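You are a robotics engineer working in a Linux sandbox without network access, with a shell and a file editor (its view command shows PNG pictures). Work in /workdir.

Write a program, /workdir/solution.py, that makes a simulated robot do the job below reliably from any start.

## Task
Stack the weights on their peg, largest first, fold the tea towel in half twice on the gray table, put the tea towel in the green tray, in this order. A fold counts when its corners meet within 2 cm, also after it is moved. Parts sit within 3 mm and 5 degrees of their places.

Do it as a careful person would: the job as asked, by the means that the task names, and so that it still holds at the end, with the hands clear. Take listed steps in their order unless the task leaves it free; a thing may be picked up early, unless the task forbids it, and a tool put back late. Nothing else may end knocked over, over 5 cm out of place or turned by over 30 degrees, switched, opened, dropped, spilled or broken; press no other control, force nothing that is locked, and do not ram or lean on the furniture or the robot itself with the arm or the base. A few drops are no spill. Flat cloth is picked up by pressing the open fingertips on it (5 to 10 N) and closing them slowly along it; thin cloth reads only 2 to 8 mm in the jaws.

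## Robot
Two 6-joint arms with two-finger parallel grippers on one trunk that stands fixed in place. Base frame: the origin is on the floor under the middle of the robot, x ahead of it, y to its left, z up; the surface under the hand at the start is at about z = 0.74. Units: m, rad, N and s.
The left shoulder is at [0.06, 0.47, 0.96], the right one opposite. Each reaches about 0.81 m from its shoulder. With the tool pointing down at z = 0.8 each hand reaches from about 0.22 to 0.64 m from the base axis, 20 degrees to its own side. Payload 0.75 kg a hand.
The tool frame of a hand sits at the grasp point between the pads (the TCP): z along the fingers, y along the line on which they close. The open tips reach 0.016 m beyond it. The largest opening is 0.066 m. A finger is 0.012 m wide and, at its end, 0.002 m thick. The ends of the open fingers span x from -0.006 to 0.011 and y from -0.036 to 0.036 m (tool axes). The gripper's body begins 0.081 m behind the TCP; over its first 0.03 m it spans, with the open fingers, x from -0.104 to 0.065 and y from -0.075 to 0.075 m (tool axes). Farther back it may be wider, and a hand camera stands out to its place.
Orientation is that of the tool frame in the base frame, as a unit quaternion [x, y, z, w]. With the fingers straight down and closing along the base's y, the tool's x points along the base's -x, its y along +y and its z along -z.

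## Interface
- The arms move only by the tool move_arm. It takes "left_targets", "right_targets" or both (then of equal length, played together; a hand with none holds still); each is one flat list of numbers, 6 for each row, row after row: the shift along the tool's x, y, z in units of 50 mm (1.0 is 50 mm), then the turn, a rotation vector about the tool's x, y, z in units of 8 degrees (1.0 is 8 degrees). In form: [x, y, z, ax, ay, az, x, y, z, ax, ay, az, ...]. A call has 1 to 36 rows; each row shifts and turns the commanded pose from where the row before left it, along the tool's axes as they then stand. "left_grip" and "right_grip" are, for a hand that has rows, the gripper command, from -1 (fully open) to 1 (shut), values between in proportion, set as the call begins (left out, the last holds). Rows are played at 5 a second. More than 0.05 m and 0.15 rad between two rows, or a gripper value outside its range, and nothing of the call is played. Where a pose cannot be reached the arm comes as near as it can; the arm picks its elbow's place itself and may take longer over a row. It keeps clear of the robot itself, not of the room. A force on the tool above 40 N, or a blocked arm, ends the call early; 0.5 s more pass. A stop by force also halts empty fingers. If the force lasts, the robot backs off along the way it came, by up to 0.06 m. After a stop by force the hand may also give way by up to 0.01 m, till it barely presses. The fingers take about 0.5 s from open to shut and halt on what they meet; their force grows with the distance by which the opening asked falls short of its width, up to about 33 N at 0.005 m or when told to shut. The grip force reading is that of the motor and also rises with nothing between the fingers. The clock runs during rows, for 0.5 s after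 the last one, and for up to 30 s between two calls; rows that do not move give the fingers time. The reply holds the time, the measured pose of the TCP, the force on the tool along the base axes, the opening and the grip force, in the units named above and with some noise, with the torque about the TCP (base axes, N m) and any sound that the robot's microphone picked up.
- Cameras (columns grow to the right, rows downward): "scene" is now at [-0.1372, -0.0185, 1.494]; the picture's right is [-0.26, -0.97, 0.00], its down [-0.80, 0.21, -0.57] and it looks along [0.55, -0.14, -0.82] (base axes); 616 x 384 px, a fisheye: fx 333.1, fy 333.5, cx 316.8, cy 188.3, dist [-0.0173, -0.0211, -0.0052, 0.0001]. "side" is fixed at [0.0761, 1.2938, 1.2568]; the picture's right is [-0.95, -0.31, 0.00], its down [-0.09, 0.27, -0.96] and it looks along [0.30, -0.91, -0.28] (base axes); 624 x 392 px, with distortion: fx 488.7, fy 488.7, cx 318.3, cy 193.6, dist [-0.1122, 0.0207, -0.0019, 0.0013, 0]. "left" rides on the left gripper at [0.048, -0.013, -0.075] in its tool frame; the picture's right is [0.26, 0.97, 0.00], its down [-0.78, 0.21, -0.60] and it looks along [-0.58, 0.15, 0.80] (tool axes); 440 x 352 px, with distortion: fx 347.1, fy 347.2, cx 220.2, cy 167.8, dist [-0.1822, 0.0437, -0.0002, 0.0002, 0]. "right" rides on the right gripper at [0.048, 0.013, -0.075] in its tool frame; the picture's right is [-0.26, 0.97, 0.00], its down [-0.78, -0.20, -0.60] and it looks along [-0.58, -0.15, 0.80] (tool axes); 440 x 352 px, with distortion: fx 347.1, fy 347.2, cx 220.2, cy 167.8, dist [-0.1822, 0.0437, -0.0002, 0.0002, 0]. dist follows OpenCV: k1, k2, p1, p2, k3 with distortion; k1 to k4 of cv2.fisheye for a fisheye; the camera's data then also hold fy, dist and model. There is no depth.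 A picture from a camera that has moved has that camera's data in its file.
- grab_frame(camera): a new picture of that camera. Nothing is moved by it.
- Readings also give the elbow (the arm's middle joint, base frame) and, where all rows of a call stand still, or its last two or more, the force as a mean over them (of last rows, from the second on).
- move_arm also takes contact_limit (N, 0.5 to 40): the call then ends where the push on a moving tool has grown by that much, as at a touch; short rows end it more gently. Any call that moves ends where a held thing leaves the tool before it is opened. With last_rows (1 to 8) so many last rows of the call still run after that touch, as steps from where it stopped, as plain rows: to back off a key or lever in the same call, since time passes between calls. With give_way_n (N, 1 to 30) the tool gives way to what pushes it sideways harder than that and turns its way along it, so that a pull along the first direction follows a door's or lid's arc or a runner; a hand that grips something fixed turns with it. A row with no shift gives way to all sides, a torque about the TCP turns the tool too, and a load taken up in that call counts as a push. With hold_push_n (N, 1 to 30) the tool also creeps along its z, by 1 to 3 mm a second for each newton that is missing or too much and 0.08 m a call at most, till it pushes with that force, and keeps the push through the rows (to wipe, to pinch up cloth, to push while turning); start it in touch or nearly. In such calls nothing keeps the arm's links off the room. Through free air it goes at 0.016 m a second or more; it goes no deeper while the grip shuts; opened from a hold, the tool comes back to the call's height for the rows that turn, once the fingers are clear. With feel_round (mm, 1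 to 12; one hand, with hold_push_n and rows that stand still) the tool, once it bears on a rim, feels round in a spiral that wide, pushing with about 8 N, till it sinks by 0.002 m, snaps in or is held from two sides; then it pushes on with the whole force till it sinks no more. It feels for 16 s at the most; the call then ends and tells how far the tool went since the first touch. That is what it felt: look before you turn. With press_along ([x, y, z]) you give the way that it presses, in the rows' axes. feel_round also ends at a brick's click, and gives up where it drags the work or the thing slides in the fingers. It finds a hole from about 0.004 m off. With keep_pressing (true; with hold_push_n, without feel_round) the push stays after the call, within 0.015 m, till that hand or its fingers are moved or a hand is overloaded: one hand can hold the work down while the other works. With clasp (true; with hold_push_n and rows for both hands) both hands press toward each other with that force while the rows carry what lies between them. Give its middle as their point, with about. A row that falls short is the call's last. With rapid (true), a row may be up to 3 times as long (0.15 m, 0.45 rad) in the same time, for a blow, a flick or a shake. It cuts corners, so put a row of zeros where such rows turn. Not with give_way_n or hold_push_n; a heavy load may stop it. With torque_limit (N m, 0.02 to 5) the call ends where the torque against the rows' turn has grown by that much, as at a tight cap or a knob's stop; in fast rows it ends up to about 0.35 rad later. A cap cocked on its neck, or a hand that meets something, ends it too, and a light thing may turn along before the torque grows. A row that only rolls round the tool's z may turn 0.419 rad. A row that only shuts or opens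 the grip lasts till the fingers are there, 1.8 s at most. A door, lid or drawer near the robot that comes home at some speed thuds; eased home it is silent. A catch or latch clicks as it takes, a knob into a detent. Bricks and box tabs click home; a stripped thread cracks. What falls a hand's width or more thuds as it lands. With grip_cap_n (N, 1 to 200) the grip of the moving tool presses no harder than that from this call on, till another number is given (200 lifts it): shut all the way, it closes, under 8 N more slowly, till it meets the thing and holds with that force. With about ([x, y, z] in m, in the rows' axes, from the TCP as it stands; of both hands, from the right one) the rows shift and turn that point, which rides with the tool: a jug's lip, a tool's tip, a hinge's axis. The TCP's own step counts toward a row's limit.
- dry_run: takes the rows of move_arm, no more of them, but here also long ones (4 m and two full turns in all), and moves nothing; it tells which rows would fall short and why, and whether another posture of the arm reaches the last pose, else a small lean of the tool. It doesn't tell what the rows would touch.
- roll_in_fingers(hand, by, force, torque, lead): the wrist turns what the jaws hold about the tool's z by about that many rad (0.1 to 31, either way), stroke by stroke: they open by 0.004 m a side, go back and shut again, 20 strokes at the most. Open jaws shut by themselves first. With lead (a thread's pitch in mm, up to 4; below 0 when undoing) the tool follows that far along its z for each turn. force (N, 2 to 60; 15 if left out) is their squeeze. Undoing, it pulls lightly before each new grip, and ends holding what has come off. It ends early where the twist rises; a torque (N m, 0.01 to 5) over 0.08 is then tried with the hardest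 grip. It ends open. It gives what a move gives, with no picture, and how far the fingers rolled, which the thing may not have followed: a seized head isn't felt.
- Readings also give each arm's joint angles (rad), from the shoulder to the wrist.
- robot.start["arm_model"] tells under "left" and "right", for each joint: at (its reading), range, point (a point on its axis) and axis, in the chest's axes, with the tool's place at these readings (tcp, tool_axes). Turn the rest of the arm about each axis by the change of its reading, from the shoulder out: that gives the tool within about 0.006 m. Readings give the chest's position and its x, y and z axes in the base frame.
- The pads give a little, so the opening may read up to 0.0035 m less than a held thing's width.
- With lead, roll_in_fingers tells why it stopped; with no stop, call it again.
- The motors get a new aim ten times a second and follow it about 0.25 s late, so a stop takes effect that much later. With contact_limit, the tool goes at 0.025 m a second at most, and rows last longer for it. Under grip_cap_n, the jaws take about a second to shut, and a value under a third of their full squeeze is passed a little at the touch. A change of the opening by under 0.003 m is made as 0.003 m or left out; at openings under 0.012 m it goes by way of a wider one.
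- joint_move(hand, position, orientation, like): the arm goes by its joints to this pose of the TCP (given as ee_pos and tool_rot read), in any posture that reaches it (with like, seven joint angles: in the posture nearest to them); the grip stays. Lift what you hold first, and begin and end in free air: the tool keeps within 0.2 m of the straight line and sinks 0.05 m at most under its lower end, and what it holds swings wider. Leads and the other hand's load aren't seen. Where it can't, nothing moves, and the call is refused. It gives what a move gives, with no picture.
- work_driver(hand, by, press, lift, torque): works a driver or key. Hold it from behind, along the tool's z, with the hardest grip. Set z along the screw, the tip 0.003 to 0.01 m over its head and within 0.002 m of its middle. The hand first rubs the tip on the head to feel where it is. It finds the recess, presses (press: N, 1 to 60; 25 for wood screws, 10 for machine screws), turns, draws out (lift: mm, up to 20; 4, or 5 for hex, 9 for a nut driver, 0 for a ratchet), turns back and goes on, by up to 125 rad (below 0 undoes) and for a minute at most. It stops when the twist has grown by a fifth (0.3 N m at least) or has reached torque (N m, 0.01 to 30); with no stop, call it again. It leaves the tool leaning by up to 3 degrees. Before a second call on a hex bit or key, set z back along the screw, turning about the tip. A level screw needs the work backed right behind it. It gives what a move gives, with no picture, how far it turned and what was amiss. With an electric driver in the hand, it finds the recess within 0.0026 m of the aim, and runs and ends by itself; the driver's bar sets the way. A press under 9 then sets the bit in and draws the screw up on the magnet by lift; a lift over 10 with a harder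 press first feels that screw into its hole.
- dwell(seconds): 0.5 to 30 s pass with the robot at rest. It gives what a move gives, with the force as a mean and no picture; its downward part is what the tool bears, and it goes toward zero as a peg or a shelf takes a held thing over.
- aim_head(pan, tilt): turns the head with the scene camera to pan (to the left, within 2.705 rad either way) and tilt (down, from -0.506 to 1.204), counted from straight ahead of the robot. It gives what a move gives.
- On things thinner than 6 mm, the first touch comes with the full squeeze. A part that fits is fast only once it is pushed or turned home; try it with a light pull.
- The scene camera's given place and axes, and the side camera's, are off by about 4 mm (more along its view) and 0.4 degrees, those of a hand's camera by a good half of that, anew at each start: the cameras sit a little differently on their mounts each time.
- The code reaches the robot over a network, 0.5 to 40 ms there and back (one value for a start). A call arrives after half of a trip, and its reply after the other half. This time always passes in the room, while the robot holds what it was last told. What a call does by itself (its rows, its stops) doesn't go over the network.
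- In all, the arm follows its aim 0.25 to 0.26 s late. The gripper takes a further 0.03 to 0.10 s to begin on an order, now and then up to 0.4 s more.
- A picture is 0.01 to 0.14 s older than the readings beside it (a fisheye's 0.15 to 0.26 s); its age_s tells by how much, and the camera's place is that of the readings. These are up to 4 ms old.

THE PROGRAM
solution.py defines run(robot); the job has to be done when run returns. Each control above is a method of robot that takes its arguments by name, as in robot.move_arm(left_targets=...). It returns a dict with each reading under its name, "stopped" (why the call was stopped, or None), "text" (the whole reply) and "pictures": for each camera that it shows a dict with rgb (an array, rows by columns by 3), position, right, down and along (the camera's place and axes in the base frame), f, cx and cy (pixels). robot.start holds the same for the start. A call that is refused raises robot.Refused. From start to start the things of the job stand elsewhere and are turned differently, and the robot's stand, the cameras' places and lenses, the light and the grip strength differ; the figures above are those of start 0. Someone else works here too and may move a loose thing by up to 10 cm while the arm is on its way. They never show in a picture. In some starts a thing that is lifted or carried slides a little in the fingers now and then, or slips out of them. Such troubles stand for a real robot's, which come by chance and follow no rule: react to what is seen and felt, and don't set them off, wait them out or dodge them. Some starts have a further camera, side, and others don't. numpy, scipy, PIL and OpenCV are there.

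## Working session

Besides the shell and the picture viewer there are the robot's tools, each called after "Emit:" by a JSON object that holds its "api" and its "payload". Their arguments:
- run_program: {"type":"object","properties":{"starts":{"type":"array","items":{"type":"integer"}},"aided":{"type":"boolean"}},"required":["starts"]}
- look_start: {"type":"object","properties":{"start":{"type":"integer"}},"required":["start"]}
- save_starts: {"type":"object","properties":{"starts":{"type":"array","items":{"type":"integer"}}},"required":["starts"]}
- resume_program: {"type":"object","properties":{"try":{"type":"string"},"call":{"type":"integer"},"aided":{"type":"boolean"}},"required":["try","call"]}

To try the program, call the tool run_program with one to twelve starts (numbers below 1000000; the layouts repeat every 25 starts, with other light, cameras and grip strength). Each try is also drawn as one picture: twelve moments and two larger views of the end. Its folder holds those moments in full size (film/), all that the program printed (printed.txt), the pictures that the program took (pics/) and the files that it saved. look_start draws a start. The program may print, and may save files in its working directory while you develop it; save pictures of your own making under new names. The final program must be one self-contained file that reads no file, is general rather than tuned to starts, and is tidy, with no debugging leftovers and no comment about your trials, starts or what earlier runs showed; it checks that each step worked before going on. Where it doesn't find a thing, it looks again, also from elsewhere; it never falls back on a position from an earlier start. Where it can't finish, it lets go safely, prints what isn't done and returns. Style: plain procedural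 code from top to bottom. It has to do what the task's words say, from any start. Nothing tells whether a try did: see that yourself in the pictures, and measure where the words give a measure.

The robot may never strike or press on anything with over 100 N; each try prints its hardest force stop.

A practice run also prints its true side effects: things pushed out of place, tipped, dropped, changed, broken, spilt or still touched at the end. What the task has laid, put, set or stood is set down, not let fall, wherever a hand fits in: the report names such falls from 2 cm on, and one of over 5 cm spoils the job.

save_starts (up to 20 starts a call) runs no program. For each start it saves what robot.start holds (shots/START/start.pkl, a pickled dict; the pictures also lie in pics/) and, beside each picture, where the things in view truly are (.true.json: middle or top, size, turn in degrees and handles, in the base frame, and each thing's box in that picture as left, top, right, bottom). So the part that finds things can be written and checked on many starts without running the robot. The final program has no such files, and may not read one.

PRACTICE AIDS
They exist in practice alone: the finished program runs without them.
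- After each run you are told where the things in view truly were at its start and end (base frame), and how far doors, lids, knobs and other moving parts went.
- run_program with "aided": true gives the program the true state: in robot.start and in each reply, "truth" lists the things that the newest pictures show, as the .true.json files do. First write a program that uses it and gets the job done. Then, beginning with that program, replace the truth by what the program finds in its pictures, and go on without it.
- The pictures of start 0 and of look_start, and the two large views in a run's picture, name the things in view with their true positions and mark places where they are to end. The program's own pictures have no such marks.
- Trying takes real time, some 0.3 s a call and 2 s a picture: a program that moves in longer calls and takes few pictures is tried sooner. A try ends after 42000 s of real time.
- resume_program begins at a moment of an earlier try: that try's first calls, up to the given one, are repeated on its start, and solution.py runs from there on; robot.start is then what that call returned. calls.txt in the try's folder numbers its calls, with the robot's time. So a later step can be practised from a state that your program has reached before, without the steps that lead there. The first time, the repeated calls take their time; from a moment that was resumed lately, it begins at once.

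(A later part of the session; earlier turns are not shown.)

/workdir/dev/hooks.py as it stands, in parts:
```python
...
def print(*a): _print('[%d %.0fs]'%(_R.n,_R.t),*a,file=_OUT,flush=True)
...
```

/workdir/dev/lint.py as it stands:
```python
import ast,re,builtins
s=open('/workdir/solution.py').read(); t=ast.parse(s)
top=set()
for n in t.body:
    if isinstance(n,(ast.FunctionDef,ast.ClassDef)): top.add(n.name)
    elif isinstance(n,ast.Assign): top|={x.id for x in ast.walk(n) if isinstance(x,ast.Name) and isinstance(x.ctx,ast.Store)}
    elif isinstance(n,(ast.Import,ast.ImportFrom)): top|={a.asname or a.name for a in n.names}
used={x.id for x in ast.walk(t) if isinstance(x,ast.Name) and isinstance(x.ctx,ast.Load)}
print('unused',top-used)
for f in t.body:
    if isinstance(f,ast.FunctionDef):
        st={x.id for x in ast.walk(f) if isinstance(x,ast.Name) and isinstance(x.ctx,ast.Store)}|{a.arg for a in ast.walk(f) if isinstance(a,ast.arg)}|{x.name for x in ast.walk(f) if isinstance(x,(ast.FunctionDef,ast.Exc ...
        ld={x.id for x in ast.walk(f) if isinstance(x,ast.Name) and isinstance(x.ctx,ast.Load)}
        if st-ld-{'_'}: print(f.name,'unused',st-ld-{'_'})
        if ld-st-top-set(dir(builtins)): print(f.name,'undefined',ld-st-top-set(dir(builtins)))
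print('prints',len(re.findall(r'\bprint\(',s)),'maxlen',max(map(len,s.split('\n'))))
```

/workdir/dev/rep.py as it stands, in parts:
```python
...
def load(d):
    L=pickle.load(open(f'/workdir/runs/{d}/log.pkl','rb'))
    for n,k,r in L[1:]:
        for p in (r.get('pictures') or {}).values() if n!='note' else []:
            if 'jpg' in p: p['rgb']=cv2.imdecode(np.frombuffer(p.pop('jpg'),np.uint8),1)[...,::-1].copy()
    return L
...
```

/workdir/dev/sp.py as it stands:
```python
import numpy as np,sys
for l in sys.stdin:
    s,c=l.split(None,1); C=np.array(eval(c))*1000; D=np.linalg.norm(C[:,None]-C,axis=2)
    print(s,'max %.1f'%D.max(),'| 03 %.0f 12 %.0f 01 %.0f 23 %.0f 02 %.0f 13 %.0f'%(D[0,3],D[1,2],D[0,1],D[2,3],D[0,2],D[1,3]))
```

Emit:
{"api": "run_program", "payload": {"starts": [292,293,294,295,296,297,298,299,300,301,302,303], "aided": false}}

```text
start 292: the program ran to its end; ended at 583 s after 412 calls; force stops 0; side effects: none; picture: runs/070_start292/film.png
truly, at the start (base frame, m): peg stand middle [0.622, 0.411, 0.792], turned -68.0 degrees; blue pattern weight middle [0.281, 0.365, 0.752], turned -99.0 degrees; orange pattern weight middle [0.427, 0.277, 0.756], turned 156.0 degrees; purple pattern weight middle [0.454, 0.367, 0.756], turned 149.0 degrees; yellow pattern weight middle [0.365, 0.373, 0.756], turned -59.0 degrees; red pattern weight middle [0.283, 0.266, 0.747], turned -105.0 degrees; tea towel middle [0.501, -0.015, 0.741], its own corners [[0.336, 0.212, 0.741], [0.345, -0.231, 0.741], [0.66, -0.235, 0.742], [0.652, 0.207, 0.741]], 100% lying open; gray table top [0.632, -0.18, 0.74], turned 90.0 degrees; linen tray top [0.534, -0.411, 0.744], turned -100.0 degrees; weights board middle [0.452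, 0.345, 0.744], turned 90.0 degrees
truly, at the end (base frame, m): peg stand middle [0.583, 0.411, 0.795], turned -68.0 degrees; blue pattern weight middle [0.583, 0.41, 0.768], turned 33.0 degrees; orange pattern weight middle [0.583, 0.41, 0.782], turned 174.0 degrees; purple pattern weight middle [0.582, 0.41, 0.796], turned 156.0 degrees; yellow pattern weight middle [0.582, 0.411, 0.81], turned -67.0 degrees; red pattern weight middle [0.582, 0.411, 0.824], turned -114.0 degrees; tea towel middle [0.542, -0.408, 0.749], its own corners [[0.484, -0.285, 0.745], [0.488, -0.296, 0.749], [0.479, -0.294, 0.751], [0.483, -0.297, 0.745]], 27% lying open; gray table top [0.632, -0.18, 0.74], turned 90.0 degrees; linen tray top [0.534, -0.411, 0.744], turned -100.0 degrees; green tray middle [0.534, -0.411, 0.755], turned -100.0 degrees
The weights are stacked and the folded tea towel lies in the tray.

start 293: the program ran to its end; ended at 518 s after 366 calls; force stops 0; side effects: none; picture: runs/070_start293/film.png
truly, at the start (base frame, m): peg stand middle [0.617, 0.402, 0.793], turned -54.0 degrees; blue pattern weight middle [0.306, 0.373, 0.756], turned -26.0 degrees; orange pattern weight middle [0.439, 0.3, 0.756], turned 90.0 degrees; purple pattern weight middle [0.3, 0.244, 0.754], turned 97.0 degrees; yellow pattern weight middle [0.423, 0.403, 0.756], turned -178.0 degrees; red pattern weight middle [0.464, 0.233, 0.747], turned -128.0 degrees; tea towel middle [0.471, -0.003, 0.741], its own corners [[0.309, 0.227, 0.741], [0.312, -0.216, 0.741], [0.627, -0.226, 0.742], [0.625, 0.218, 0.741]], 100% lying open; gray table top [0.632, -0.18, 0.74], turned 90.0 degrees; linen tray top [0.521, -0.4, 0.744], turned -86.0 degrees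; weights board middle [0.454, 0.345, 0.744], turned 90.0 degrees
truly, at the end (base frame, m): peg stand middle [0.583, 0.399, 0.795], turned -54.0 degrees; blue pattern weight middle [0.582, 0.398, 0.768], turned -73.0 degrees; orange pattern weight middle [0.582, 0.399, 0.782], turned 99.0 degrees; purple pattern weight middle [0.582, 0.399, 0.796], turned 89.0 degrees; yellow pattern weight middle [0.583, 0.399, 0.81], turned 154.0 degrees; red pattern weight middle [0.582, 0.399, 0.824], turned -116.0 degrees; tea towel middle [0.519, -0.4, 0.749], its own corners [[0.424, -0.302, 0.745], [0.434, -0.309, 0.749], [0.428, -0.309, 0.751], [0.425, -0.315, 0.745]], 27% lying open; gray table top [0.632, -0.18, 0.74], turned 90.0 degrees; linen tray top [0.521, -0.4, 0.744], turned -86.0 degrees; green tray middle [0.521, -0.4, 0.755], turned -86.0 degrees
The weights are stacked and the folded tea towel lies in the tray.

start 294: the program ran to its end; ended at 433 s after 314 calls; force stops 0; side effects: none; picture: runs/070_start294/film.png
truly, at the start (base frame, m): peg stand middle [0.601, 0.329, 0.795], turned -34.0 degrees; blue pattern weight middle [0.326, 0.388, 0.756], turned -156.0 degrees; orange pattern weight middle [0.455, 0.302, 0.756], turned 27.0 degrees; purple pattern weight middle [0.448, 0.423, 0.756], turned 86.0 degrees; yellow pattern weight middle [0.558, 0.423, 0.756], turned 2.0 degrees; red pattern weight middle [0.619, 0.441, 0.756], turned -167.0 degrees; tea towel middle [0.458, 0.031, 0.741], its own corners [[0.296, 0.26, 0.741], [0.299, -0.182, 0.741], [0.614, -0.191, 0.742], [0.612, 0.251, 0.741]], 100% lying open; gray table top [0.632, -0.13, 0.74], turned 90.0 degrees; linen tray top [0.507, -0.336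, 0.744], turned -92.0 degrees; weights board middle [0.472, 0.388, 0.744], turned 86.0 degrees; green tray middle [0.507, -0.336, 0.755], turned -92.0 degrees
truly, at the end (base frame, m): peg stand middle [0.588, 0.331, 0.795], turned -34.0 degrees; blue pattern weight middle [0.588, 0.33, 0.768], turned 156.0 degrees; orange pattern weight middle [0.587, 0.33, 0.782], turned 36.0 degrees; purple pattern weight middle [0.588, 0.33, 0.796], turned 78.0 degrees; yellow pattern weight middle [0.587, 0.33, 0.81], turned 1.0 degrees; red pattern weight middle [0.587, 0.33, 0.824], turned 180.0 degrees; tea towel middle [0.512, -0.338, 0.749], its own corners [[0.432, -0.229, 0.745], [0.437, -0.24, 0.749], [0.429, -0.238, 0.751], [0.433, -0.241, 0.745]], 26% lying open; gray table top [0.632, -0.13, 0.74], turned 90.0 degrees; linen tray top [0.51, -0.339, 0.744], turned -92.0 degrees; weights board middle [0.472, 0.388, 0.744], turned 86.0 degrees
The weights are stacked and the folded tea towel lies in the tray.

start 295: the program ran to its end; ended at 530 s after 364 calls; force stops 0; side effects: none; picture: runs/070_start295/film.png
truly, at the start (base frame, m): peg stand middle [0.614, 0.311, 0.793], turned 138.0 degrees; blue pattern weight middle [0.293, 0.388, 0.754], turned 72.0 degrees; orange pattern weight middle [0.437, 0.3, 0.756], turned 90.0 degrees; purple pattern weight middle [0.29, 0.273, 0.753], turned 117.0 degrees; yellow pattern weight middle [0.416, 0.438, 0.756], turned 159.0 degrees; red pattern weight middle [0.511, 0.309, 0.756], turned -88.0 degrees; tea towel middle [0.504, -0.004, 0.741], its own corners [[0.337, 0.222, 0.741], [0.35, -0.221, 0.741], [0.665, -0.223, 0.742], [0.653, 0.22, 0.741]], 100% lying open;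 gray table top [0.632, -0.18, 0.74], turned 90.0 degrees; linen tray top [0.557, -0.444, 0.744], turned -96.0 degrees; weights board middle [0.452, 0.345, 0.744], turned 90.0 degrees
truly, at the end (base frame, m): peg stand middle [0.584, 0.312, 0.795], turned 139.0 degrees; blue pattern weight middle [0.584, 0.313, 0.768], turned -65.0 degrees; orange pattern weight middle [0.583, 0.312, 0.782], turned 97.0 degrees; purple pattern weight middle [0.584, 0.313, 0.796], turned -98.0 degrees; yellow pattern weight middle [0.583, 0.312, 0.81], turned 148.0 degrees; red pattern weight middle [0.583, 0.313, 0.824], turned -103.0 degrees; tea towel middle [0.561, -0.443, 0.749], its own corners [[0.491, -0.326, 0.745], [0.498, -0.335, 0.749], [0.487, -0.336, 0.751], [0.49, -0.339, 0.745]], 26% lying open; gray table top [0.632, -0.18, 0.74], turned 90.0 degrees; linen tray top [0.557, -0.444, 0.744], turned -96.0 degrees; green tray middle [0.557, -0.444, 0.755], turned -96.0 degrees
The weights are stacked and the folded tea towel lies in the tray.

start 296: the program ran to its end; ended at 429 s after 292 calls; force stops 0; side effects: none; picture: runs/070_start296/film.png
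truly, at the start (base frame, m): peg stand middle [0.592, 0.293, 0.795], turned -138.0 degrees; blue pattern weight middle [0.299, 0.386, 0.753], turned -100.0 degrees; orange pattern weight middle [0.298, 0.305, 0.753], turned -84.0 degrees; purple pattern weight middle [0.479, 0.321, 0.756], turned 51.0 degrees; yellow pattern weight middle [0.421, 0.395, 0.756], turned -155.0 degrees; red pattern weight middle [0.454, 0.237, 0.752], turned 122.0 degrees; tea towel middle [0.471, -0.003, 0.741], its own corners [[0.309, 0.227, 0.741], [0.311, -0.217, 0.741], [0.627, -0.226, 0.742], [0.625, 0.217, 0.741]], 100% lying open; gray table top [0.632, -0.18, 0.74], turned 90.0 degrees; linen tray top [0.507, -0.419, 0.744], turned -93.0 degrees; weights board middle [0.465, 0.342, 0.744], turned 88.0 degrees
truly, at the end (base frame, m): peg stand middle [0.593, 0.292, 0.795], turned -138.0 degrees; blue pattern weight middle [0.593, 0.292, 0.768], turned 30.0 degrees; orange pattern weight middle [0.593, 0.292, 0.782], turned 58.0 degrees; purple pattern weight middle [0.593, 0.292, 0.796], turned 52.0 degrees; yellow pattern weight middle [0.594, 0.292, 0.81], turned -161.0 degrees; red pattern weight middle [0.592, 0.291, 0.824], turned 14.0 degrees; tea towel middle [0.515, -0.42, 0.748], its own corners [[0.446, -0.303, 0.745], [0.448, -0.315, 0.749], [0.438, -0.315, 0.751], [0.445, -0.316, 0.745]], 26% lying open; gray table top [0.632, -0.18, 0.74], turned 90.0 degrees; linen tray top [0.507, -0.419, 0.744], turned -93.0 degrees; green tray middle [0.507, -0.419, 0.755], turned -93.0 degrees
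The weights are stacked and the folded tea towel lies in the tray.

start 297: the program ran to its end; ended at 473 s after 333 calls; force stops 0; side effects: none; picture: runs/070_start297/film.png
truly, at the start (base frame, m): peg stand middle [0.6, 0.307, 0.795], turned -117.0 degrees; blue pattern weight middle [0.387, 0.432, 0.756], turned 123.0 degrees; orange pattern weight middle [0.487, 0.35, 0.756], turned 90.0 degrees; purple pattern weight middle [0.354, 0.337, 0.756], turned -52.0 degrees; yellow pattern weight middle [0.498, 0.414, 0.756], turned 53.0 degrees; red pattern weight middle [0.605, 0.471, 0.756], turned 175.0 degrees; tea towel middle [0.521, 0.047, 0.741], its own corners [[0.359, 0.277, 0.741], [0.361, -0.167, 0.741], [0.677, -0.176, 0.742], [0.675, 0.267, 0.741]], 100% lying open; gray table top [0.682, -0.13, 0.74], turned 90.0 degrees; linen tray top [0.562, -0.393, 0.744], turned -106.0 degrees; weights board middle [0.502, 0.395, 0.744], turned 90.0 degrees
truly, at the end (base frame, m): peg stand middle [0.601, 0.348, 0.795], turned -117.0 degrees; blue pattern weight middle [0.6, 0.347, 0.768], turned 117.0 degrees; orange pattern weight middle [0.601, 0.347, 0.782], turned 58.0 degrees; purple pattern weight middle [0.6, 0.348, 0.796], turned -47.0 degrees; yellow pattern weight middle [0.601, 0.348, 0.81], turned 48.0 degrees; red pattern weight middle [0.602, 0.348, 0.824], turned 165.0 degrees; tea towel middle [0.569, -0.391, 0.748], its own corners [[0.524, -0.26, 0.745], [0.526, -0.277, 0.749], [0.517, -0.275, 0.752], [0.521, -0.272, 0.745]], 27% lying open; gray table top [0.682, -0.13, 0.74], turned 90.0 degrees; linen tray top [0.562, -0.393, 0.744], turned -106.0 degrees; weights board middle [0.502, 0.395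, 0.744], turned 90.0 degrees
The weights are stacked and the folded tea towel lies in the tray.

start 298: the program ran to its end; ended at 453 s after 326 calls; force stops 0; side effects: none; picture: runs/070_start298/film.png
truly, at the start (base frame, m): peg stand middle [0.548, 0.235, 0.793], turned -61.0 degrees; blue pattern weight middle [0.285, 0.384, 0.753], turned 81.0 degrees; orange pattern weight middle [0.413, 0.304, 0.756], turned 3.0 degrees; purple pattern weight middle [0.32, 0.263, 0.756], turned 136.0 degrees; yellow pattern weight middle [0.472, 0.405, 0.756], turned 65.0 degrees; red pattern weight middle [0.566, 0.414, 0.756], turned -171.0 degrees; tea towel middle [0.471, -0.003, 0.741], its own corners [[0.309, 0.227, 0.741], [0.312, -0.216, 0.741], [0.627, -0.226, 0.742], [0.625, 0.218, 0.741]], 100% lying open; gray table top [0.632, -0.18, 0.74], turned 90.0 degrees; linen tray top [0.56, -0.436, 0.744], turned -65.0 degrees; weights board middle [0.452, 0.345, 0.744], turned 90.0 degrees
truly, at the end (base frame, m): peg stand middle [0.546, 0.276, 0.795], turned -61.0 degrees; blue pattern weight middle [0.546, 0.276, 0.768], turned -152.0 degrees; orange pattern weight middle [0.545, 0.275, 0.782], turned 7.0 degrees; purple pattern weight middle [0.545, 0.275, 0.796], turned 159.0 degrees; yellow pattern weight middle [0.545, 0.275, 0.81], turned 72.0 degrees; red pattern weight middle [0.545, 0.275, 0.824], turned 173.0 degrees; tea towel middle [0.563, -0.433, 0.749], its own corners [[0.453, -0.355, 0.745], [0.46, -0.361, 0.749], [0.451, -0.363, 0.751], [0.456, -0.372, 0.745]], 27% lying open; gray table top [0.632, -0.18, 0.74], turned 90.0 degrees; linen tray top [0.56, -0.436, 0.744], turned -65.0 degrees; weights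 board middle [0.452, 0.345, 0.744], turned 90.0 degrees
The weights are stacked and the folded tea towel lies in the tray.

start 299: the program ran to its end; ended at 497 s after 351 calls; force stops 0; side effects: none; picture: runs/070_start299/film.png
truly, at the start (base frame, m): peg stand middle [0.591, 0.307, 0.795], turned 87.0 degrees; blue pattern weight middle [0.301, 0.292, 0.756], turned 16.0 degrees; orange pattern weight middle [0.465, 0.177, 0.756], turned 170.0 degrees; purple pattern weight middle [0.366, 0.218, 0.756], turned 107.0 degrees; yellow pattern weight middle [0.292, 0.181, 0.755], turned -12.0 degrees; red pattern weight middle [0.578, 0.192, 0.756], turned 101.0 degrees; tea towel middle [0.466, -0.12, 0.741], its own corners [[0.305, 0.11, 0.741], [0.306, -0.333, 0.741], [0.622, -0.343, 0.742], [0.62, 0.1, 0.741]], 100% lying open; gray table top [0.632, -0.28, 0.74], turned 90.0 degrees; linen tray top [0.553, -0.553, 0.744], turned -90.0 degrees; weights board middle [0.447, 0.244, 0.744], turned 89.0 degrees
truly, at the end (base frame, m): peg stand middle [0.579, 0.302, 0.795], turned 87.0 degrees; blue pattern weight middle [0.58, 0.301, 0.768], turned -9.0 degrees; orange pattern weight middle [0.579, 0.301, 0.782], turned -172.0 degrees; purple pattern weight middle [0.579, 0.302, 0.796], turned 128.0 degrees; yellow pattern weight middle [0.578, 0.302, 0.81], turned 10.0 degrees; red pattern weight middle [0.579, 0.302, 0.824], turned 102.0 degrees; tea towel middle [0.554, -0.55, 0.748], its own corners [[0.476, -0.44, 0.745], [0.483, -0.449, 0.749], [0.474, -0.45, 0.751], [0.475, -0.454, 0.745]], 26% lying open; gray table top [0.632, -0.28, 0.74], turned 90.0 degrees; linen tray top [0.553, -0.553, 0.744], turned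 -90.0 degrees; green tray middle [0.553, -0.553, 0.755], turned -90.0 degrees
The weights are stacked and the folded tea towel lies in the tray.

start 300: the program ran to its end; ended at 496 s after 344 calls; force stops 0; side effects: none; picture: runs/070_start300/film.png
truly, at the start (base frame, m): peg stand middle [0.592, 0.283, 0.795], turned -162.0 degrees; blue pattern weight middle [0.38, 0.424, 0.756], turned 70.0 degrees; orange pattern weight middle [0.428, 0.293, 0.756], turned 91.0 degrees; purple pattern weight middle [0.285, 0.287, 0.754], turned -162.0 degrees; yellow pattern weight middle [0.531, 0.411, 0.756], turned -64.0 degrees; red pattern weight middle [0.619, 0.416, 0.747], turned -62.0 degrees; tea towel middle [0.482, -0.017, 0.741], its own corners [[0.321, 0.213, 0.741], [0.322, -0.23, 0.741], [0.637, -0.24, 0.742], [0.637, 0.203, 0.741]], 100% lying open; gray table top [0.632, -0.18, 0.74], turned 90.0 degrees; linen tray top [0.487, -0.432, 0.744], turned -101.0 degrees; weights board middle [0.442, 0.338, 0.744], turned 91.0 degrees
truly, at the end (base frame, m): peg stand middle [0.571, 0.281, 0.795], turned -162.0 degrees; blue pattern weight middle [0.57, 0.281, 0.768], turned 52.0 degrees; orange pattern weight middle [0.57, 0.281, 0.782], turned 96.0 degrees; purple pattern weight middle [0.571, 0.281, 0.796], turned -164.0 degrees; yellow pattern weight middle [0.572, 0.281, 0.81], turned -78.0 degrees; red pattern weight middle [0.57, 0.282, 0.824], turned -86.0 degrees; tea towel middle [0.491, -0.433, 0.749], its own corners [[0.433, -0.312, 0.745], [0.44, -0.322, 0.749], [0.432, -0.315, 0.751], [0.429, -0.326, 0.745]], 26% lying open; gray table top [0.632, -0.18, 0.74], turned 90.0 degrees; linen tray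 top [0.487, -0.432, 0.744], turned -101.0 degrees; green tray middle [0.487, -0.432, 0.755], turned -101.0 degrees
The weights are stacked and the folded tea towel lies in the tray.

start 301: the program ran to its end; ended at 472 s after 336 calls; force stops 0; side effects: none; picture: runs/070_start301/film.png
truly, at the start (base frame, m): peg stand middle [0.58, 0.302, 0.795], turned -16.0 degrees; blue pattern weight middle [0.6, 0.478, 0.756], turned -153.0 degrees; orange pattern weight middle [0.442, 0.308, 0.756], turned 13.0 degrees; purple pattern weight middle [0.294, 0.455, 0.754], turned -32.0 degrees; yellow pattern weight middle [0.428, 0.407, 0.756], turned 138.0 degrees; red pattern weight middle [0.51, 0.441, 0.756], turned -159.0 degrees; tea towel middle [0.471, 0.047, 0.741], its own corners [[0.309, 0.277, 0.741], [0.311, -0.167, 0.741], [0.627, -0.176, 0.742], [0.625, 0.267, 0.741]], 100% lying open; gray table top [0.632, -0.13, 0.74], turned 90.0 degrees; linen tray top [0.492, -0.334, 0.744], turned -97.0 degrees; weights board middle [0.452, 0.395, 0.744], turned 90.0 degrees
truly, at the end (base frame, m): peg stand middle [0.579, 0.342, 0.795], turned -14.0 degrees; blue pattern weight middle [0.579, 0.341, 0.768], turned -167.0 degrees; orange pattern weight middle [0.578, 0.341, 0.782], turned 23.0 degrees; purple pattern weight middle [0.578, 0.341, 0.796], turned 105.0 degrees; yellow pattern weight middle [0.579, 0.341, 0.81], turned 116.0 degrees; red pattern weight middle [0.578, 0.342, 0.824], turned -177.0 degrees; tea towel middle [0.49, -0.335, 0.749], its own corners [[0.414, -0.223, 0.746], [0.418, -0.231, 0.749], [0.407, -0.235, 0.751], [0.415, -0.235, 0.745]], 26% lying open; gray table top [0.632, -0.13,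 0.74], turned 90.0 degrees; linen tray top [0.492, -0.334, 0.744], turned -97.0 degrees; weights board middle [0.452, 0.395, 0.744], turned 90.0 degrees
The weights are stacked and the folded tea towel lies in the tray.

start 302: the program ran to its end; ended at 530 s after 381 calls; force stops 0; side effects: none; picture: runs/070_start302/film.png
truly, at the start (base frame, m): peg stand middle [0.672, 0.37, 0.793], turned 82.0 degrees; blue pattern weight middle [0.339, 0.391, 0.753], turned 134.0 degrees; orange pattern weight middle [0.497, 0.255, 0.756], turned -150.0 degrees; purple pattern weight middle [0.423, 0.314, 0.756], turned -87.0 degrees; yellow pattern weight middle [0.489, 0.384, 0.756], turned 88.0 degrees; red pattern weight middle [0.546, 0.4, 0.756], turned 56.0 degrees; tea towel middle [0.557, -0.019, 0.741], its own corners [[0.396, 0.211, 0.741], [0.397, -0.232, 0.741], [0.712, -0.242, 0.742], [0.712, 0.201, 0.741]], 100% lying open; gray table top [0.682, -0.18, 0.74], turned 90.0 degrees; linen tray top [0.644, -0.424, 0.744], turned -99.0 degrees; weights board middle [0.503, 0.338, 0.744], turned 88.0 degrees
truly, at the end (base frame, m): peg stand middle [0.63, 0.369, 0.795], turned 82.0 degrees; blue pattern weight middle [0.629, 0.369, 0.768], turned -7.0 degrees; orange pattern weight middle [0.63, 0.368, 0.782], turned -152.0 degrees; purple pattern weight middle [0.63, 0.368, 0.796], turned -73.0 degrees; yellow pattern weight middle [0.629, 0.369, 0.81], turned 82.0 degrees; red pattern weight middle [0.629, 0.368, 0.824], turned 55.0 degrees; tea towel middle [0.655, -0.425, 0.749], its own corners [[0.596, -0.304, 0.745], [0.599, -0.311, 0.749], [0.591, -0.307, 0.751], [0.592, -0.32, 0.745]], 26% lying open;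 gray table top [0.682, -0.18, 0.74], turned 90.0 degrees; linen tray top [0.644, -0.424, 0.744], turned -99.0 degrees
The weights are stacked and the folded tea towel lies in the tray.

start 303: the program ran to its end; ended at 440 s after 291 calls; force stops 0; side effects: none; picture: runs/070_start303/film.png
truly, at the start (base frame, m): peg stand middle [0.63, 0.335, 0.794], turned -138.0 degrees; blue pattern weight middle [0.366, 0.374, 0.756], turned 94.0 degrees; orange pattern weight middle [0.479, 0.32, 0.756], turned -124.0 degrees; purple pattern weight middle [0.404, 0.264, 0.756], turned 148.0 degrees; yellow pattern weight middle [0.306, 0.295, 0.752], turned -94.0 degrees; red pattern weight middle [0.443, 0.414, 0.756], turned 167.0 degrees; tea towel middle [0.441, -0.005, 0.741], its own corners [[0.273, 0.22, 0.741], [0.288, -0.223, 0.741], [0.603, -0.223, 0.742], [0.589, 0.22, 0.741]], 100% lying open; gray table top [0.632, -0.18, 0.74], turned 90.0 degrees; linen tray top [0.568, -0.406, 0.744], turned -78.0 degrees; weights board middle [0.469, 0.336, 0.744], turned 94.0 degrees
truly, at the end (base frame, m): peg stand middle [0.709, 0.348, 0.786], turned -138.0 degrees; blue pattern weight middle [0.709, 0.348, 0.759], turned 25.0 degrees; orange pattern weight middle [0.708, 0.348, 0.773], turned -176.0 degrees; purple pattern weight middle [0.708, 0.347, 0.787], turned -126.0 degrees; yellow pattern weight middle [0.708, 0.348, 0.801], turned 59.0 degrees; red pattern weight middle [0.708, 0.348, 0.815], turned 95.0 degrees; tea towel middle [0.577, -0.401, 0.749], its own corners [[0.481, -0.304, 0.745], [0.489, -0.314, 0.749], [0.481, -0.314, 0.751], [0.482, -0.32, 0.745]], 27% lying open; gray table top [0.632, -0.18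, 0.74], turned 90.0 degrees; linen tray top [0.568, -0.406, 0.744], turned -78.0 degrees
The weights are stacked and the folded tea towel lies in the tray.
```

```bash
cd /workdir && cat > dev/end070.txt <<'E'
292 [[0.484, -0.285, 0.745], [0.488, -0.296, 0.749], [0.479, -0.294, 0.751], [0.483, -0.297, 0.745]]
293 [[0.424, -0.302, 0.745], [0.434, -0.309, 0.749], [0.428, -0.309, 0.751], [0.425, -0.315, 0.745]]
294 [[0.432, -0.229, 0.745], [0.437, -0.24, 0.749], [0.429, -0.238, 0.751], [0.433, -0.241, 0.745]]
295 [[0.491, -0.326, 0.745], [0.498, -0.335, 0.749], [0.487, -0.336, 0.751], [0.49, -0.339, 0.745]]
296 [[0.446, -0.303, 0.745], [0.448, -0.315, 0.749], [0.438, -0.315, 0.751], [0.445, -0.316, 0.745]]
297 [[0.524, -0.26, 0.745], [0.526, -0.277, 0.749], [0.517, -0.275, 0.752], [0.521, -0.272, 0.745]]
298 [[0.453, -0.355, 0.745], [0.46, -0.361, 0.749], [0.451, -0.363, 0.751], [0.456, -0.372, 0.745]]
299 [[0.476, -0.44, 0.745], [0.483, -0.449, 0.749], [0.474, -0.45, 0.751], [0.475, -0.454, 0.745]]
300 [[0.433, -0.312, 0.745], [0.44, -0.322, 0.749], [0.432, -0.315, 0.751], [0.429, -0.326, 0.745]]
301 [[0.414, -0.223, 0.746], [0.418, -0.231, 0.749], [0.407, -0.235, 0.751], [0.415, -0.235, 0.745]]
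302 [[0.596, -0.304, 0.745], [0.599, -0.311, 0.749], [0.591, -0.307, 0.751], [0.592, -0.32, 0.745]]
303 [[0.481, -0.304, 0.745], [0.489, -0.314, 0.749], [0.481, -0.314, 0.751], [0.482, -0.32, 0.745]]
E
python3 dev/sp.py < dev/end070.txt
ls runs/070_start303/pics | grep png | tr '\n' ' '; echo; sed -n 40,90p runs/070_start303/calls.txt | tr '\n' ';'
python3 - <<'E'
from PIL import Image
import glob
W=Image.new('RGB',(4*462,3*288))
for k,s in enumerate(range(292,304)):
    f=sorted(glob.glob(f'/workdir/runs/070_start{s}/pics/*_scene.png'))[-1]
    W.paste(Image.open(f).convert('RGB').resize((462,288),Image.LANCZOS),(462*(k%4),288*(k//4)))
W.save('/workdir/view/end070.png')
E
```

```text
292 max 12.4 | 03 12 12 9 01 12 23 8 02 12 13 6
293 max 13.0 | 03 13 12 6 01 13 23 9 02 10 13 12
294 max 12.7 | 03 12 12 8 01 13 23 8 02 11 13 6
295 max 13.0 | 03 13 12 11 01 12 23 7 02 12 13 10
296 max 15.6 | 03 13 12 10 01 13 23 9 02 16 13 5
297 max 18.0 | 03 12 12 10 01 18 23 9 02 18 13 8
298 max 17.3 | 03 17 12 9 01 10 23 12 02 10 13 12
299 max 14.0 | 03 14 12 9 01 12 23 7 02 12 13 10
300 max 14.6 | 03 15 12 11 01 13 23 13 02 7 13 12
301 max 14.8 | 03 12 12 12 01 9 23 10 02 15 13 6
302 max 16.5 | 03 16 12 9 01 9 23 14 02 8 13 12
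303 max 16.0 | 03 16 12 8 01 13 23 9 02 12 13 10
000_left.png 000_right.png 000_scene.png 000_side.png 004_scene.png 006_left.png 007_right.png 010_left.png 011_right.png 013_left.png 014_right.png 017_left.png 018_right.png 020_left.png 021_right.png 024_left.png 025_right.png 027_left.png 028_right.png 031_left.png 032_right.png 034_left.png 035_right.png 038_left.png 039_right.png 041_left.png 042_right.png 045_scene.png 048_scene.png 050_left.png 053_left.png 055_left.png 058_left.png 060_left.png 063_left.png 066_left.png 069_left.png 072_left.png 081_left.png 085_left.png 087_left.png 091_left.png 093_left.png 099_left.png 102_left.png 104_left.png 107_left.png 110_left.png 113_left.png 115_left.png 123_left.png 127_left.png 131_left.png 134_left.png 139_left.png 142_left.png 144_left.png 146_left.png 150_left.png 152_left.png 154_left.png 161_left.png 165_left.png 168_left.png 170_left.png 176_left.png 178_left.png 180_left.png 182_left.png 186_left.png 188_left.png 190_left.png 198_left.png 201_left.png 204_left.png 208_left.png 210_left.png 216_left.png 218_left.png 220_left.png 222_left.png 226_left.png 228_left.png 230_left.png 239_left.png 242_left.png 244_left.png 248_left.png 251_left.png 256_left.png 258_left.png 260_left.png 262_left.png 265_scene.png 267_scene.png 296_scene.png 297_scene.png 299_left.png 301_left.png 302_scene.png 306_scene.png 307_scene.png 309_scene.png 324_scene.png 326_scene.png 331_scene.png 
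40 48.6 s grab_frame;41 53.2 s move_arm;42 53.2 s grab_frame;43 55.8 s move_arm;44 55.8 s grab_frame;45 59.1 s move_arm;46 59.1 s grab_frame;47 61.7 s move_arm;48 61.7 s grab_frame;49 64.4 s move_arm;50 64.4 s grab_frame;51 67.8 s move_arm;52 67.8 s grab_frame;53 69.1 s move_arm;54 72.4 s move_arm;55 72.4 s grab_frame;56 75.0 s move_arm;57 75.0 s grab_frame;58 80.8 s move_arm;59 80.8 s grab_frame;60 82.3 s move_arm;61 83.2 s move_arm;62 84.1 s move_arm;63 85.0 s move_arm;64 86.8 s move_arm;65 88.2 s move_arm;66 89.8 s move_arm;67 89.8 s grab_frame;68 94.1 s move_arm;69 95.6 s move_arm;70 95.6 s grab_frame;71 97.3 s move_arm;72 97.3 s grab_frame;73 98.6 s move_arm;74 100.5 s move_arm;75 100.6 s grab_frame;76 104.7 s move_arm;77 104.7 s grab_frame;78 105.7 s move_arm;79 107.2 s move_arm;80 108.5 s move_arm;81 110.8 s move_arm;82 110.9 s grab_frame;83 113.5 s move_arm;84 113.5 s grab_frame;85 116.6 s move_arm;86 116.7 s grab_frame;87 120.0 s move_arm;88 120.1 s grab_frame;89 121.3 s move_arm;90 124.0 s move_arm;
```

View /workdir/view/end070.png

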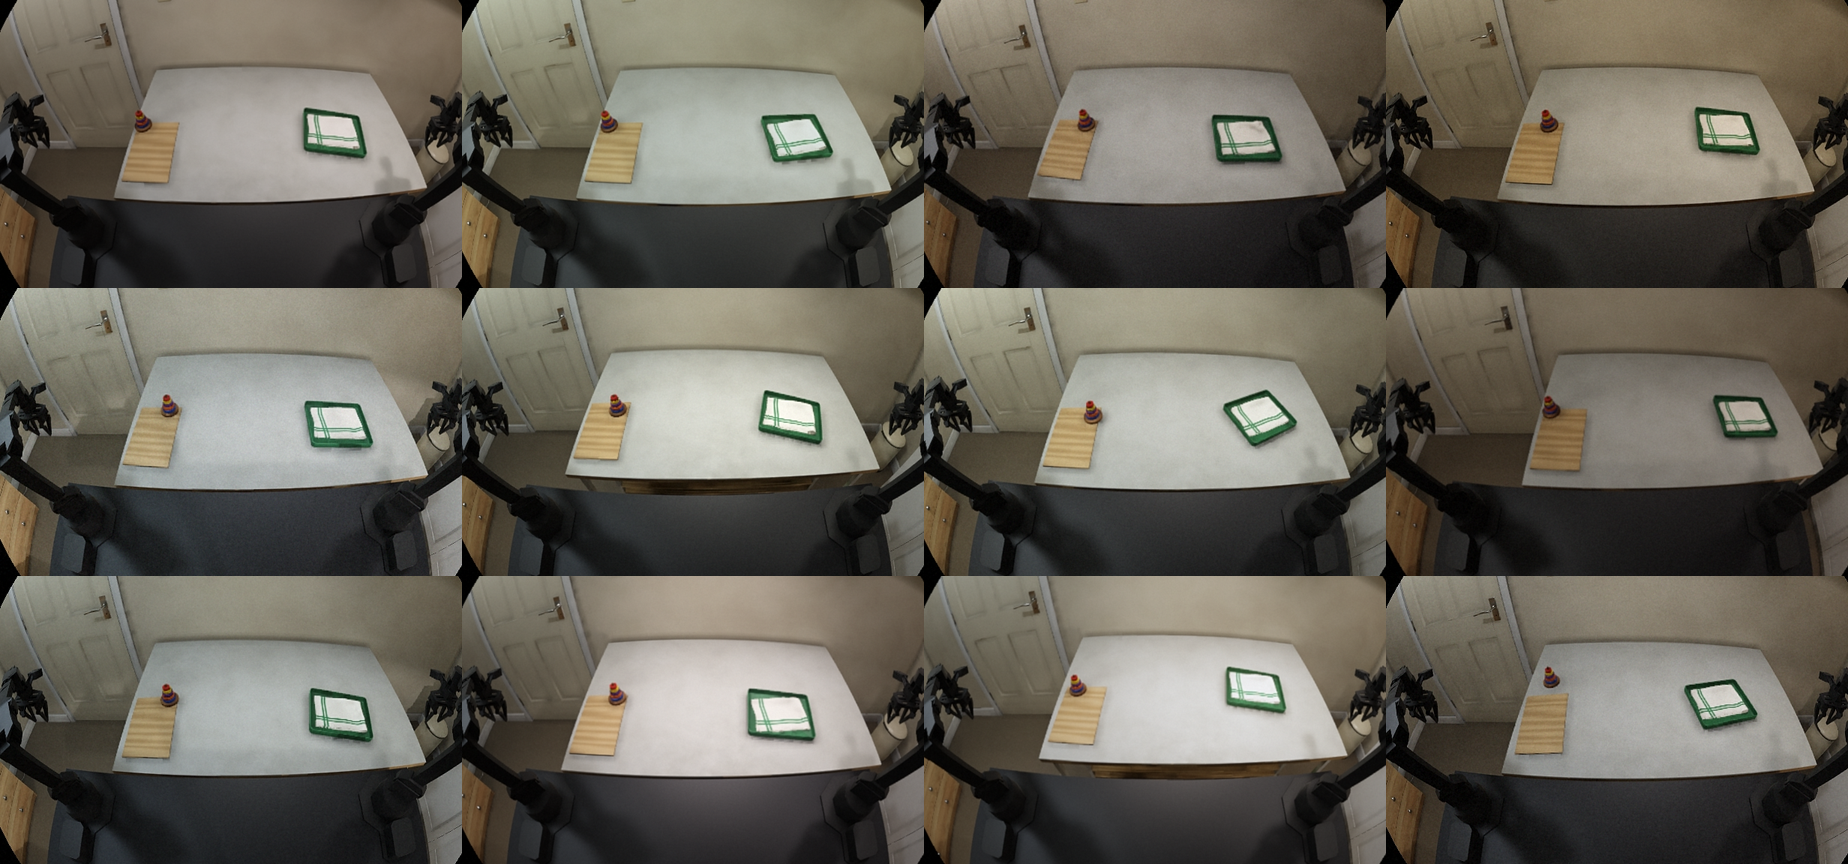

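View /workdir/runs/070_start303/film.png

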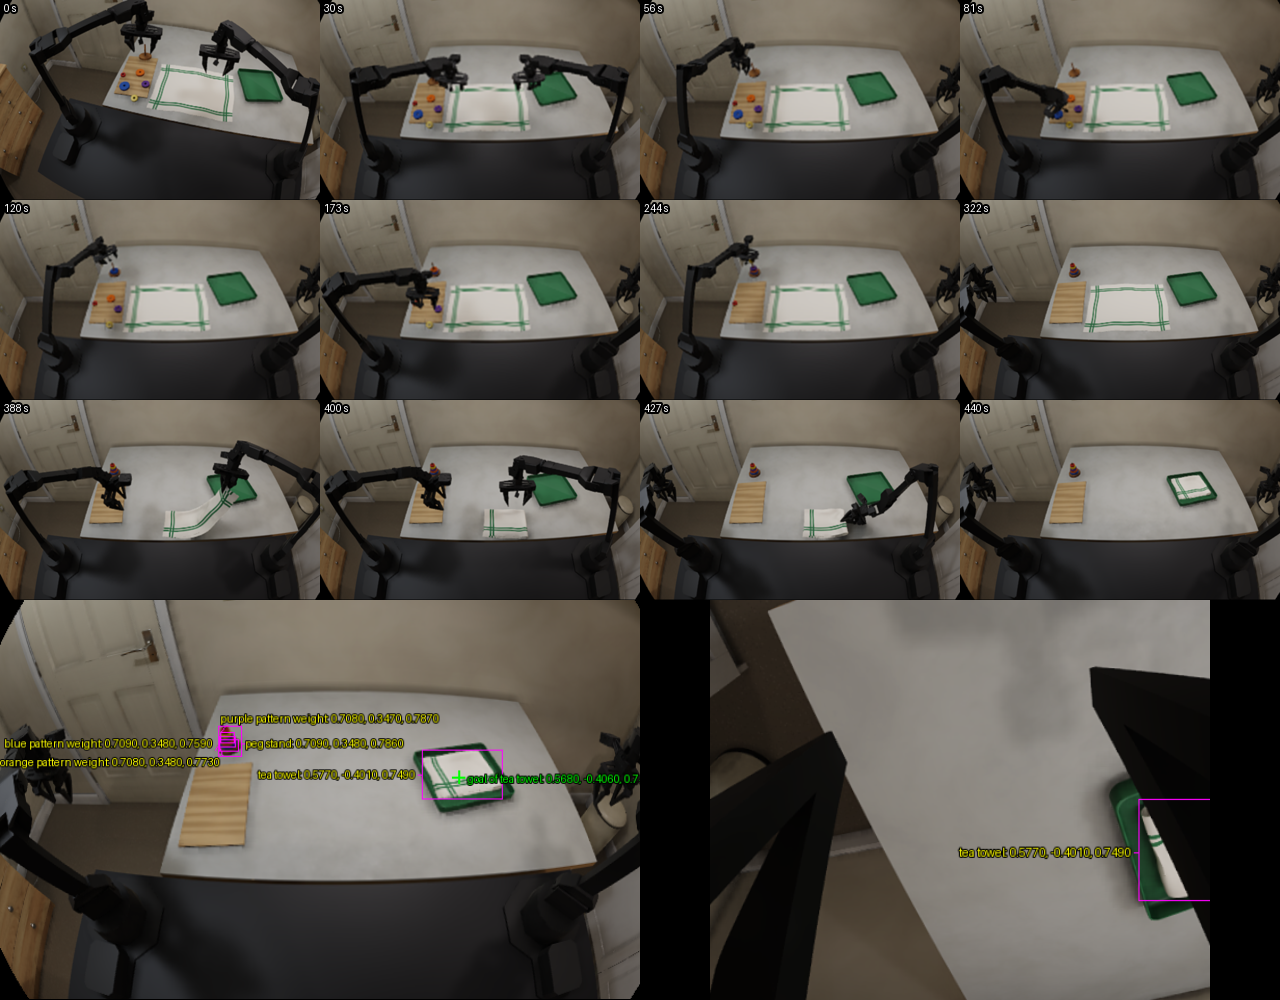

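```bash
cd /workdir && ls runs/070_start303/film; head -42 runs/070_start303/calls.txt | tr '\n' ';'; python3 - <<'E'
from PIL import Image
import json,glob
d='/workdir/runs/070_start303/'
fs=[d+'pics/004_scene.png',sorted(glob.glob(d+'film/*'))[1],d+'pics/045_scene.png',d+'pics/048_scene.png',d+'pics/050_left.png',d+'pics/053_left.png']
W=Image.new('RGB',(1500,800))
for k,f in enumerate(fs):
    im=Image.open(f).convert('RGB')
    if 'left' not in f: w,h=im.size; im=im.crop((int(w*.2),int(h*.2),int(w*.55),int(h*.65)))
    W.paste(im.resize((500,400),Image.LANCZOS),(500*(k%3),400*(k//3)))
W.save('/workdir/view/s303.png')
for f in sorted(glob.glob(d+'pics/0[0-5]*_left.json')):
    j=json.load(open(f)); print(f[-13:],[round(v,2) for v in j['position']])
E
```

```text
00_0s.png
01_30s.png
02_56s.png
03_81s.png
04_120s.png
05_173s.png
06_244s.png
07_322s.png
08_388s.png
09_400s.png
10_427s.png
11_440s.png
1 1.2 s aim_head;2 5.4 s move_arm;3 5.4 s grab_frame;4 9.7 s move_arm;5 9.7 s grab_frame;6 9.7 s grab_frame;7 12.7 s move_arm;8 12.7 s grab_frame;9 12.7 s grab_frame;10 15.7 s move_arm;11 15.7 s grab_frame;12 15.7 s grab_frame;13 18.6 s move_arm;14 18.7 s grab_frame;15 18.7 s grab_frame;16 22.0 s move_arm;17 22.1 s grab_frame;18 22.1 s grab_frame;19 24.2 s move_arm;20 24.2 s grab_frame;21 24.2 s grab_frame;22 27.4 s move_arm;23 27.4 s grab_frame;24 27.4 s grab_frame;25 30.4 s move_arm;26 30.4 s grab_frame;27 30.4 s grab_frame;28 34.0 s move_arm;29 34.0 s grab_frame;30 34.0 s grab_frame;31 36.8 s move_arm;32 36.8 s grab_frame;33 36.8 s grab_frame;34 38.7 s move_arm;35 38.7 s grab_frame;36 38.7 s grab_frame;37 42.3 s move_arm;38 42.3 s grab_frame;39 48.6 s move_arm;40 48.6 s grab_frame;41 53.2 s move_arm;42 53.2 s grab_frame;000_left.json [0.3, 0.22, 1.13]
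006_left.json [0.29, 0.17, 1.1]
010_left.json [0.32, 0.19, 0.98]
013_left.json [0.24, 0.21, 0.96]
017_left.json [0.28, 0.15, 0.97]
020_left.json [0.34, 0.15, 0.98]
024_left.json [0.53, 0.17, 0.98]
027_left.json [0.48, 0.12, 0.97]
031_left.json [0.37, 0.16, 0.95]
034_left.json [0.48, 0.22, 0.98]
038_left.json [0.45, 0.21, 0.97]
041_left.json [0.36, 0.17, 1.09]
050_left.json [0.48, 0.29, 0.97]
053_left.json [0.53, 0.38, 0.96]
055_left.json [0.56, 0.31, 0.96]
058_left.json [0.57, 0.4, 0.96]
```

View /workdir/view/s303.png

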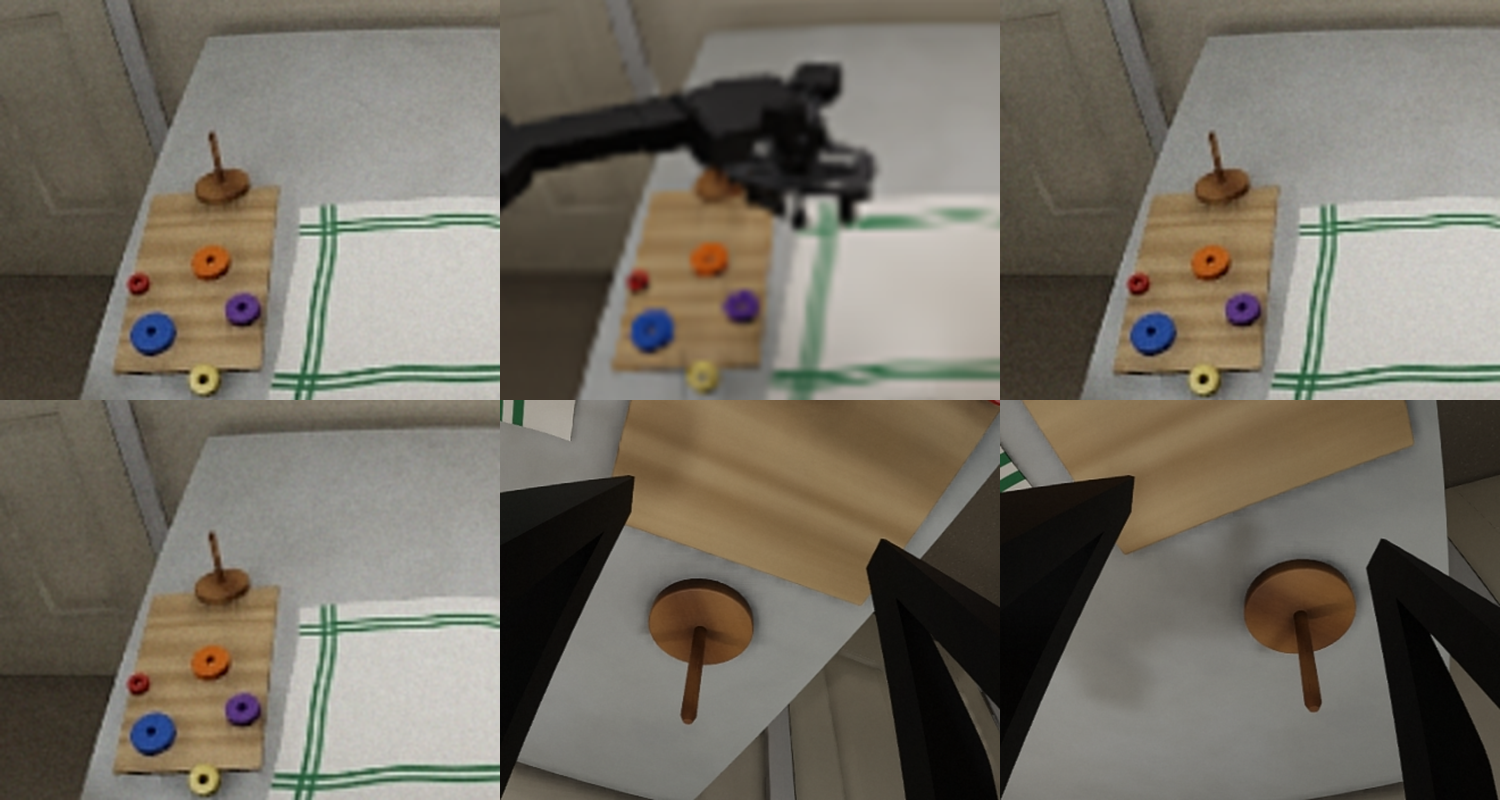

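```bash
cd /workdir && cmp solution.py final_069.py && echo identical && python3 dev/lint.py; grep -nE "open\(|pickle|truth|#D|import |print\(" solution.py; grep -nE "^\s*#|  # " solution.py | grep -v -- '-----' | cut -c1-170
python3 - <<'E'
from PIL import Image,ImageDraw
import glob
for s in (292,302):
    fs=[f for f in sorted(glob.glob(f'/workdir/runs/070_start{s}/pics/*_left.png')) if int(f.split('/')[-1][:3])>48][:-2]
    print(s,len(fs))
    cols=14; W=Image.new('RGB',(cols*132,((len(fs)+cols-1)//cols)*106))
    for k,f in enumerate(fs):
        im=Image.open(f).convert('RGB').resize((132,106),Image.LANCZOS); ImageDraw.Draw(im).text((2,2),f.split('/')[-1][:3],fill='cyan'); W.paste(im,(132*(k%cols),106*(k//cols)))
    W.save(f'/workdir/view/long{s}.png')
E
```

```text
identical
unused set()
fit_solid unused {'share'}
prints 2 maxlen 129
9:import cv2
10:import numpy as np
11:from scipy.linalg import block_diag
12:from scipy.optimize import least_squares
13:from scipy.spatial.transform import Rotation
1738:        print("The weights are stacked and the folded tea towel lies in the tray.")
1740:        print(f"Not done: {', '.join(undone)} ({trouble}).")
18:# The robot; points on the hand are in the tool frame.
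29:# The weights, largest first, their stand and the board under it. Hues are (middle, spread) in degrees.
41:# The towel, its double stripes, and how it is held for the first fold, for the second, and on its way into the tray.
48:# The tray.
1239:    # A weight that catches on the peg's tip swivels between the fingers instead of going down.
1512:    # Stripes that wander between the two looks belong to a drooping corner.
292 97
302 88
```

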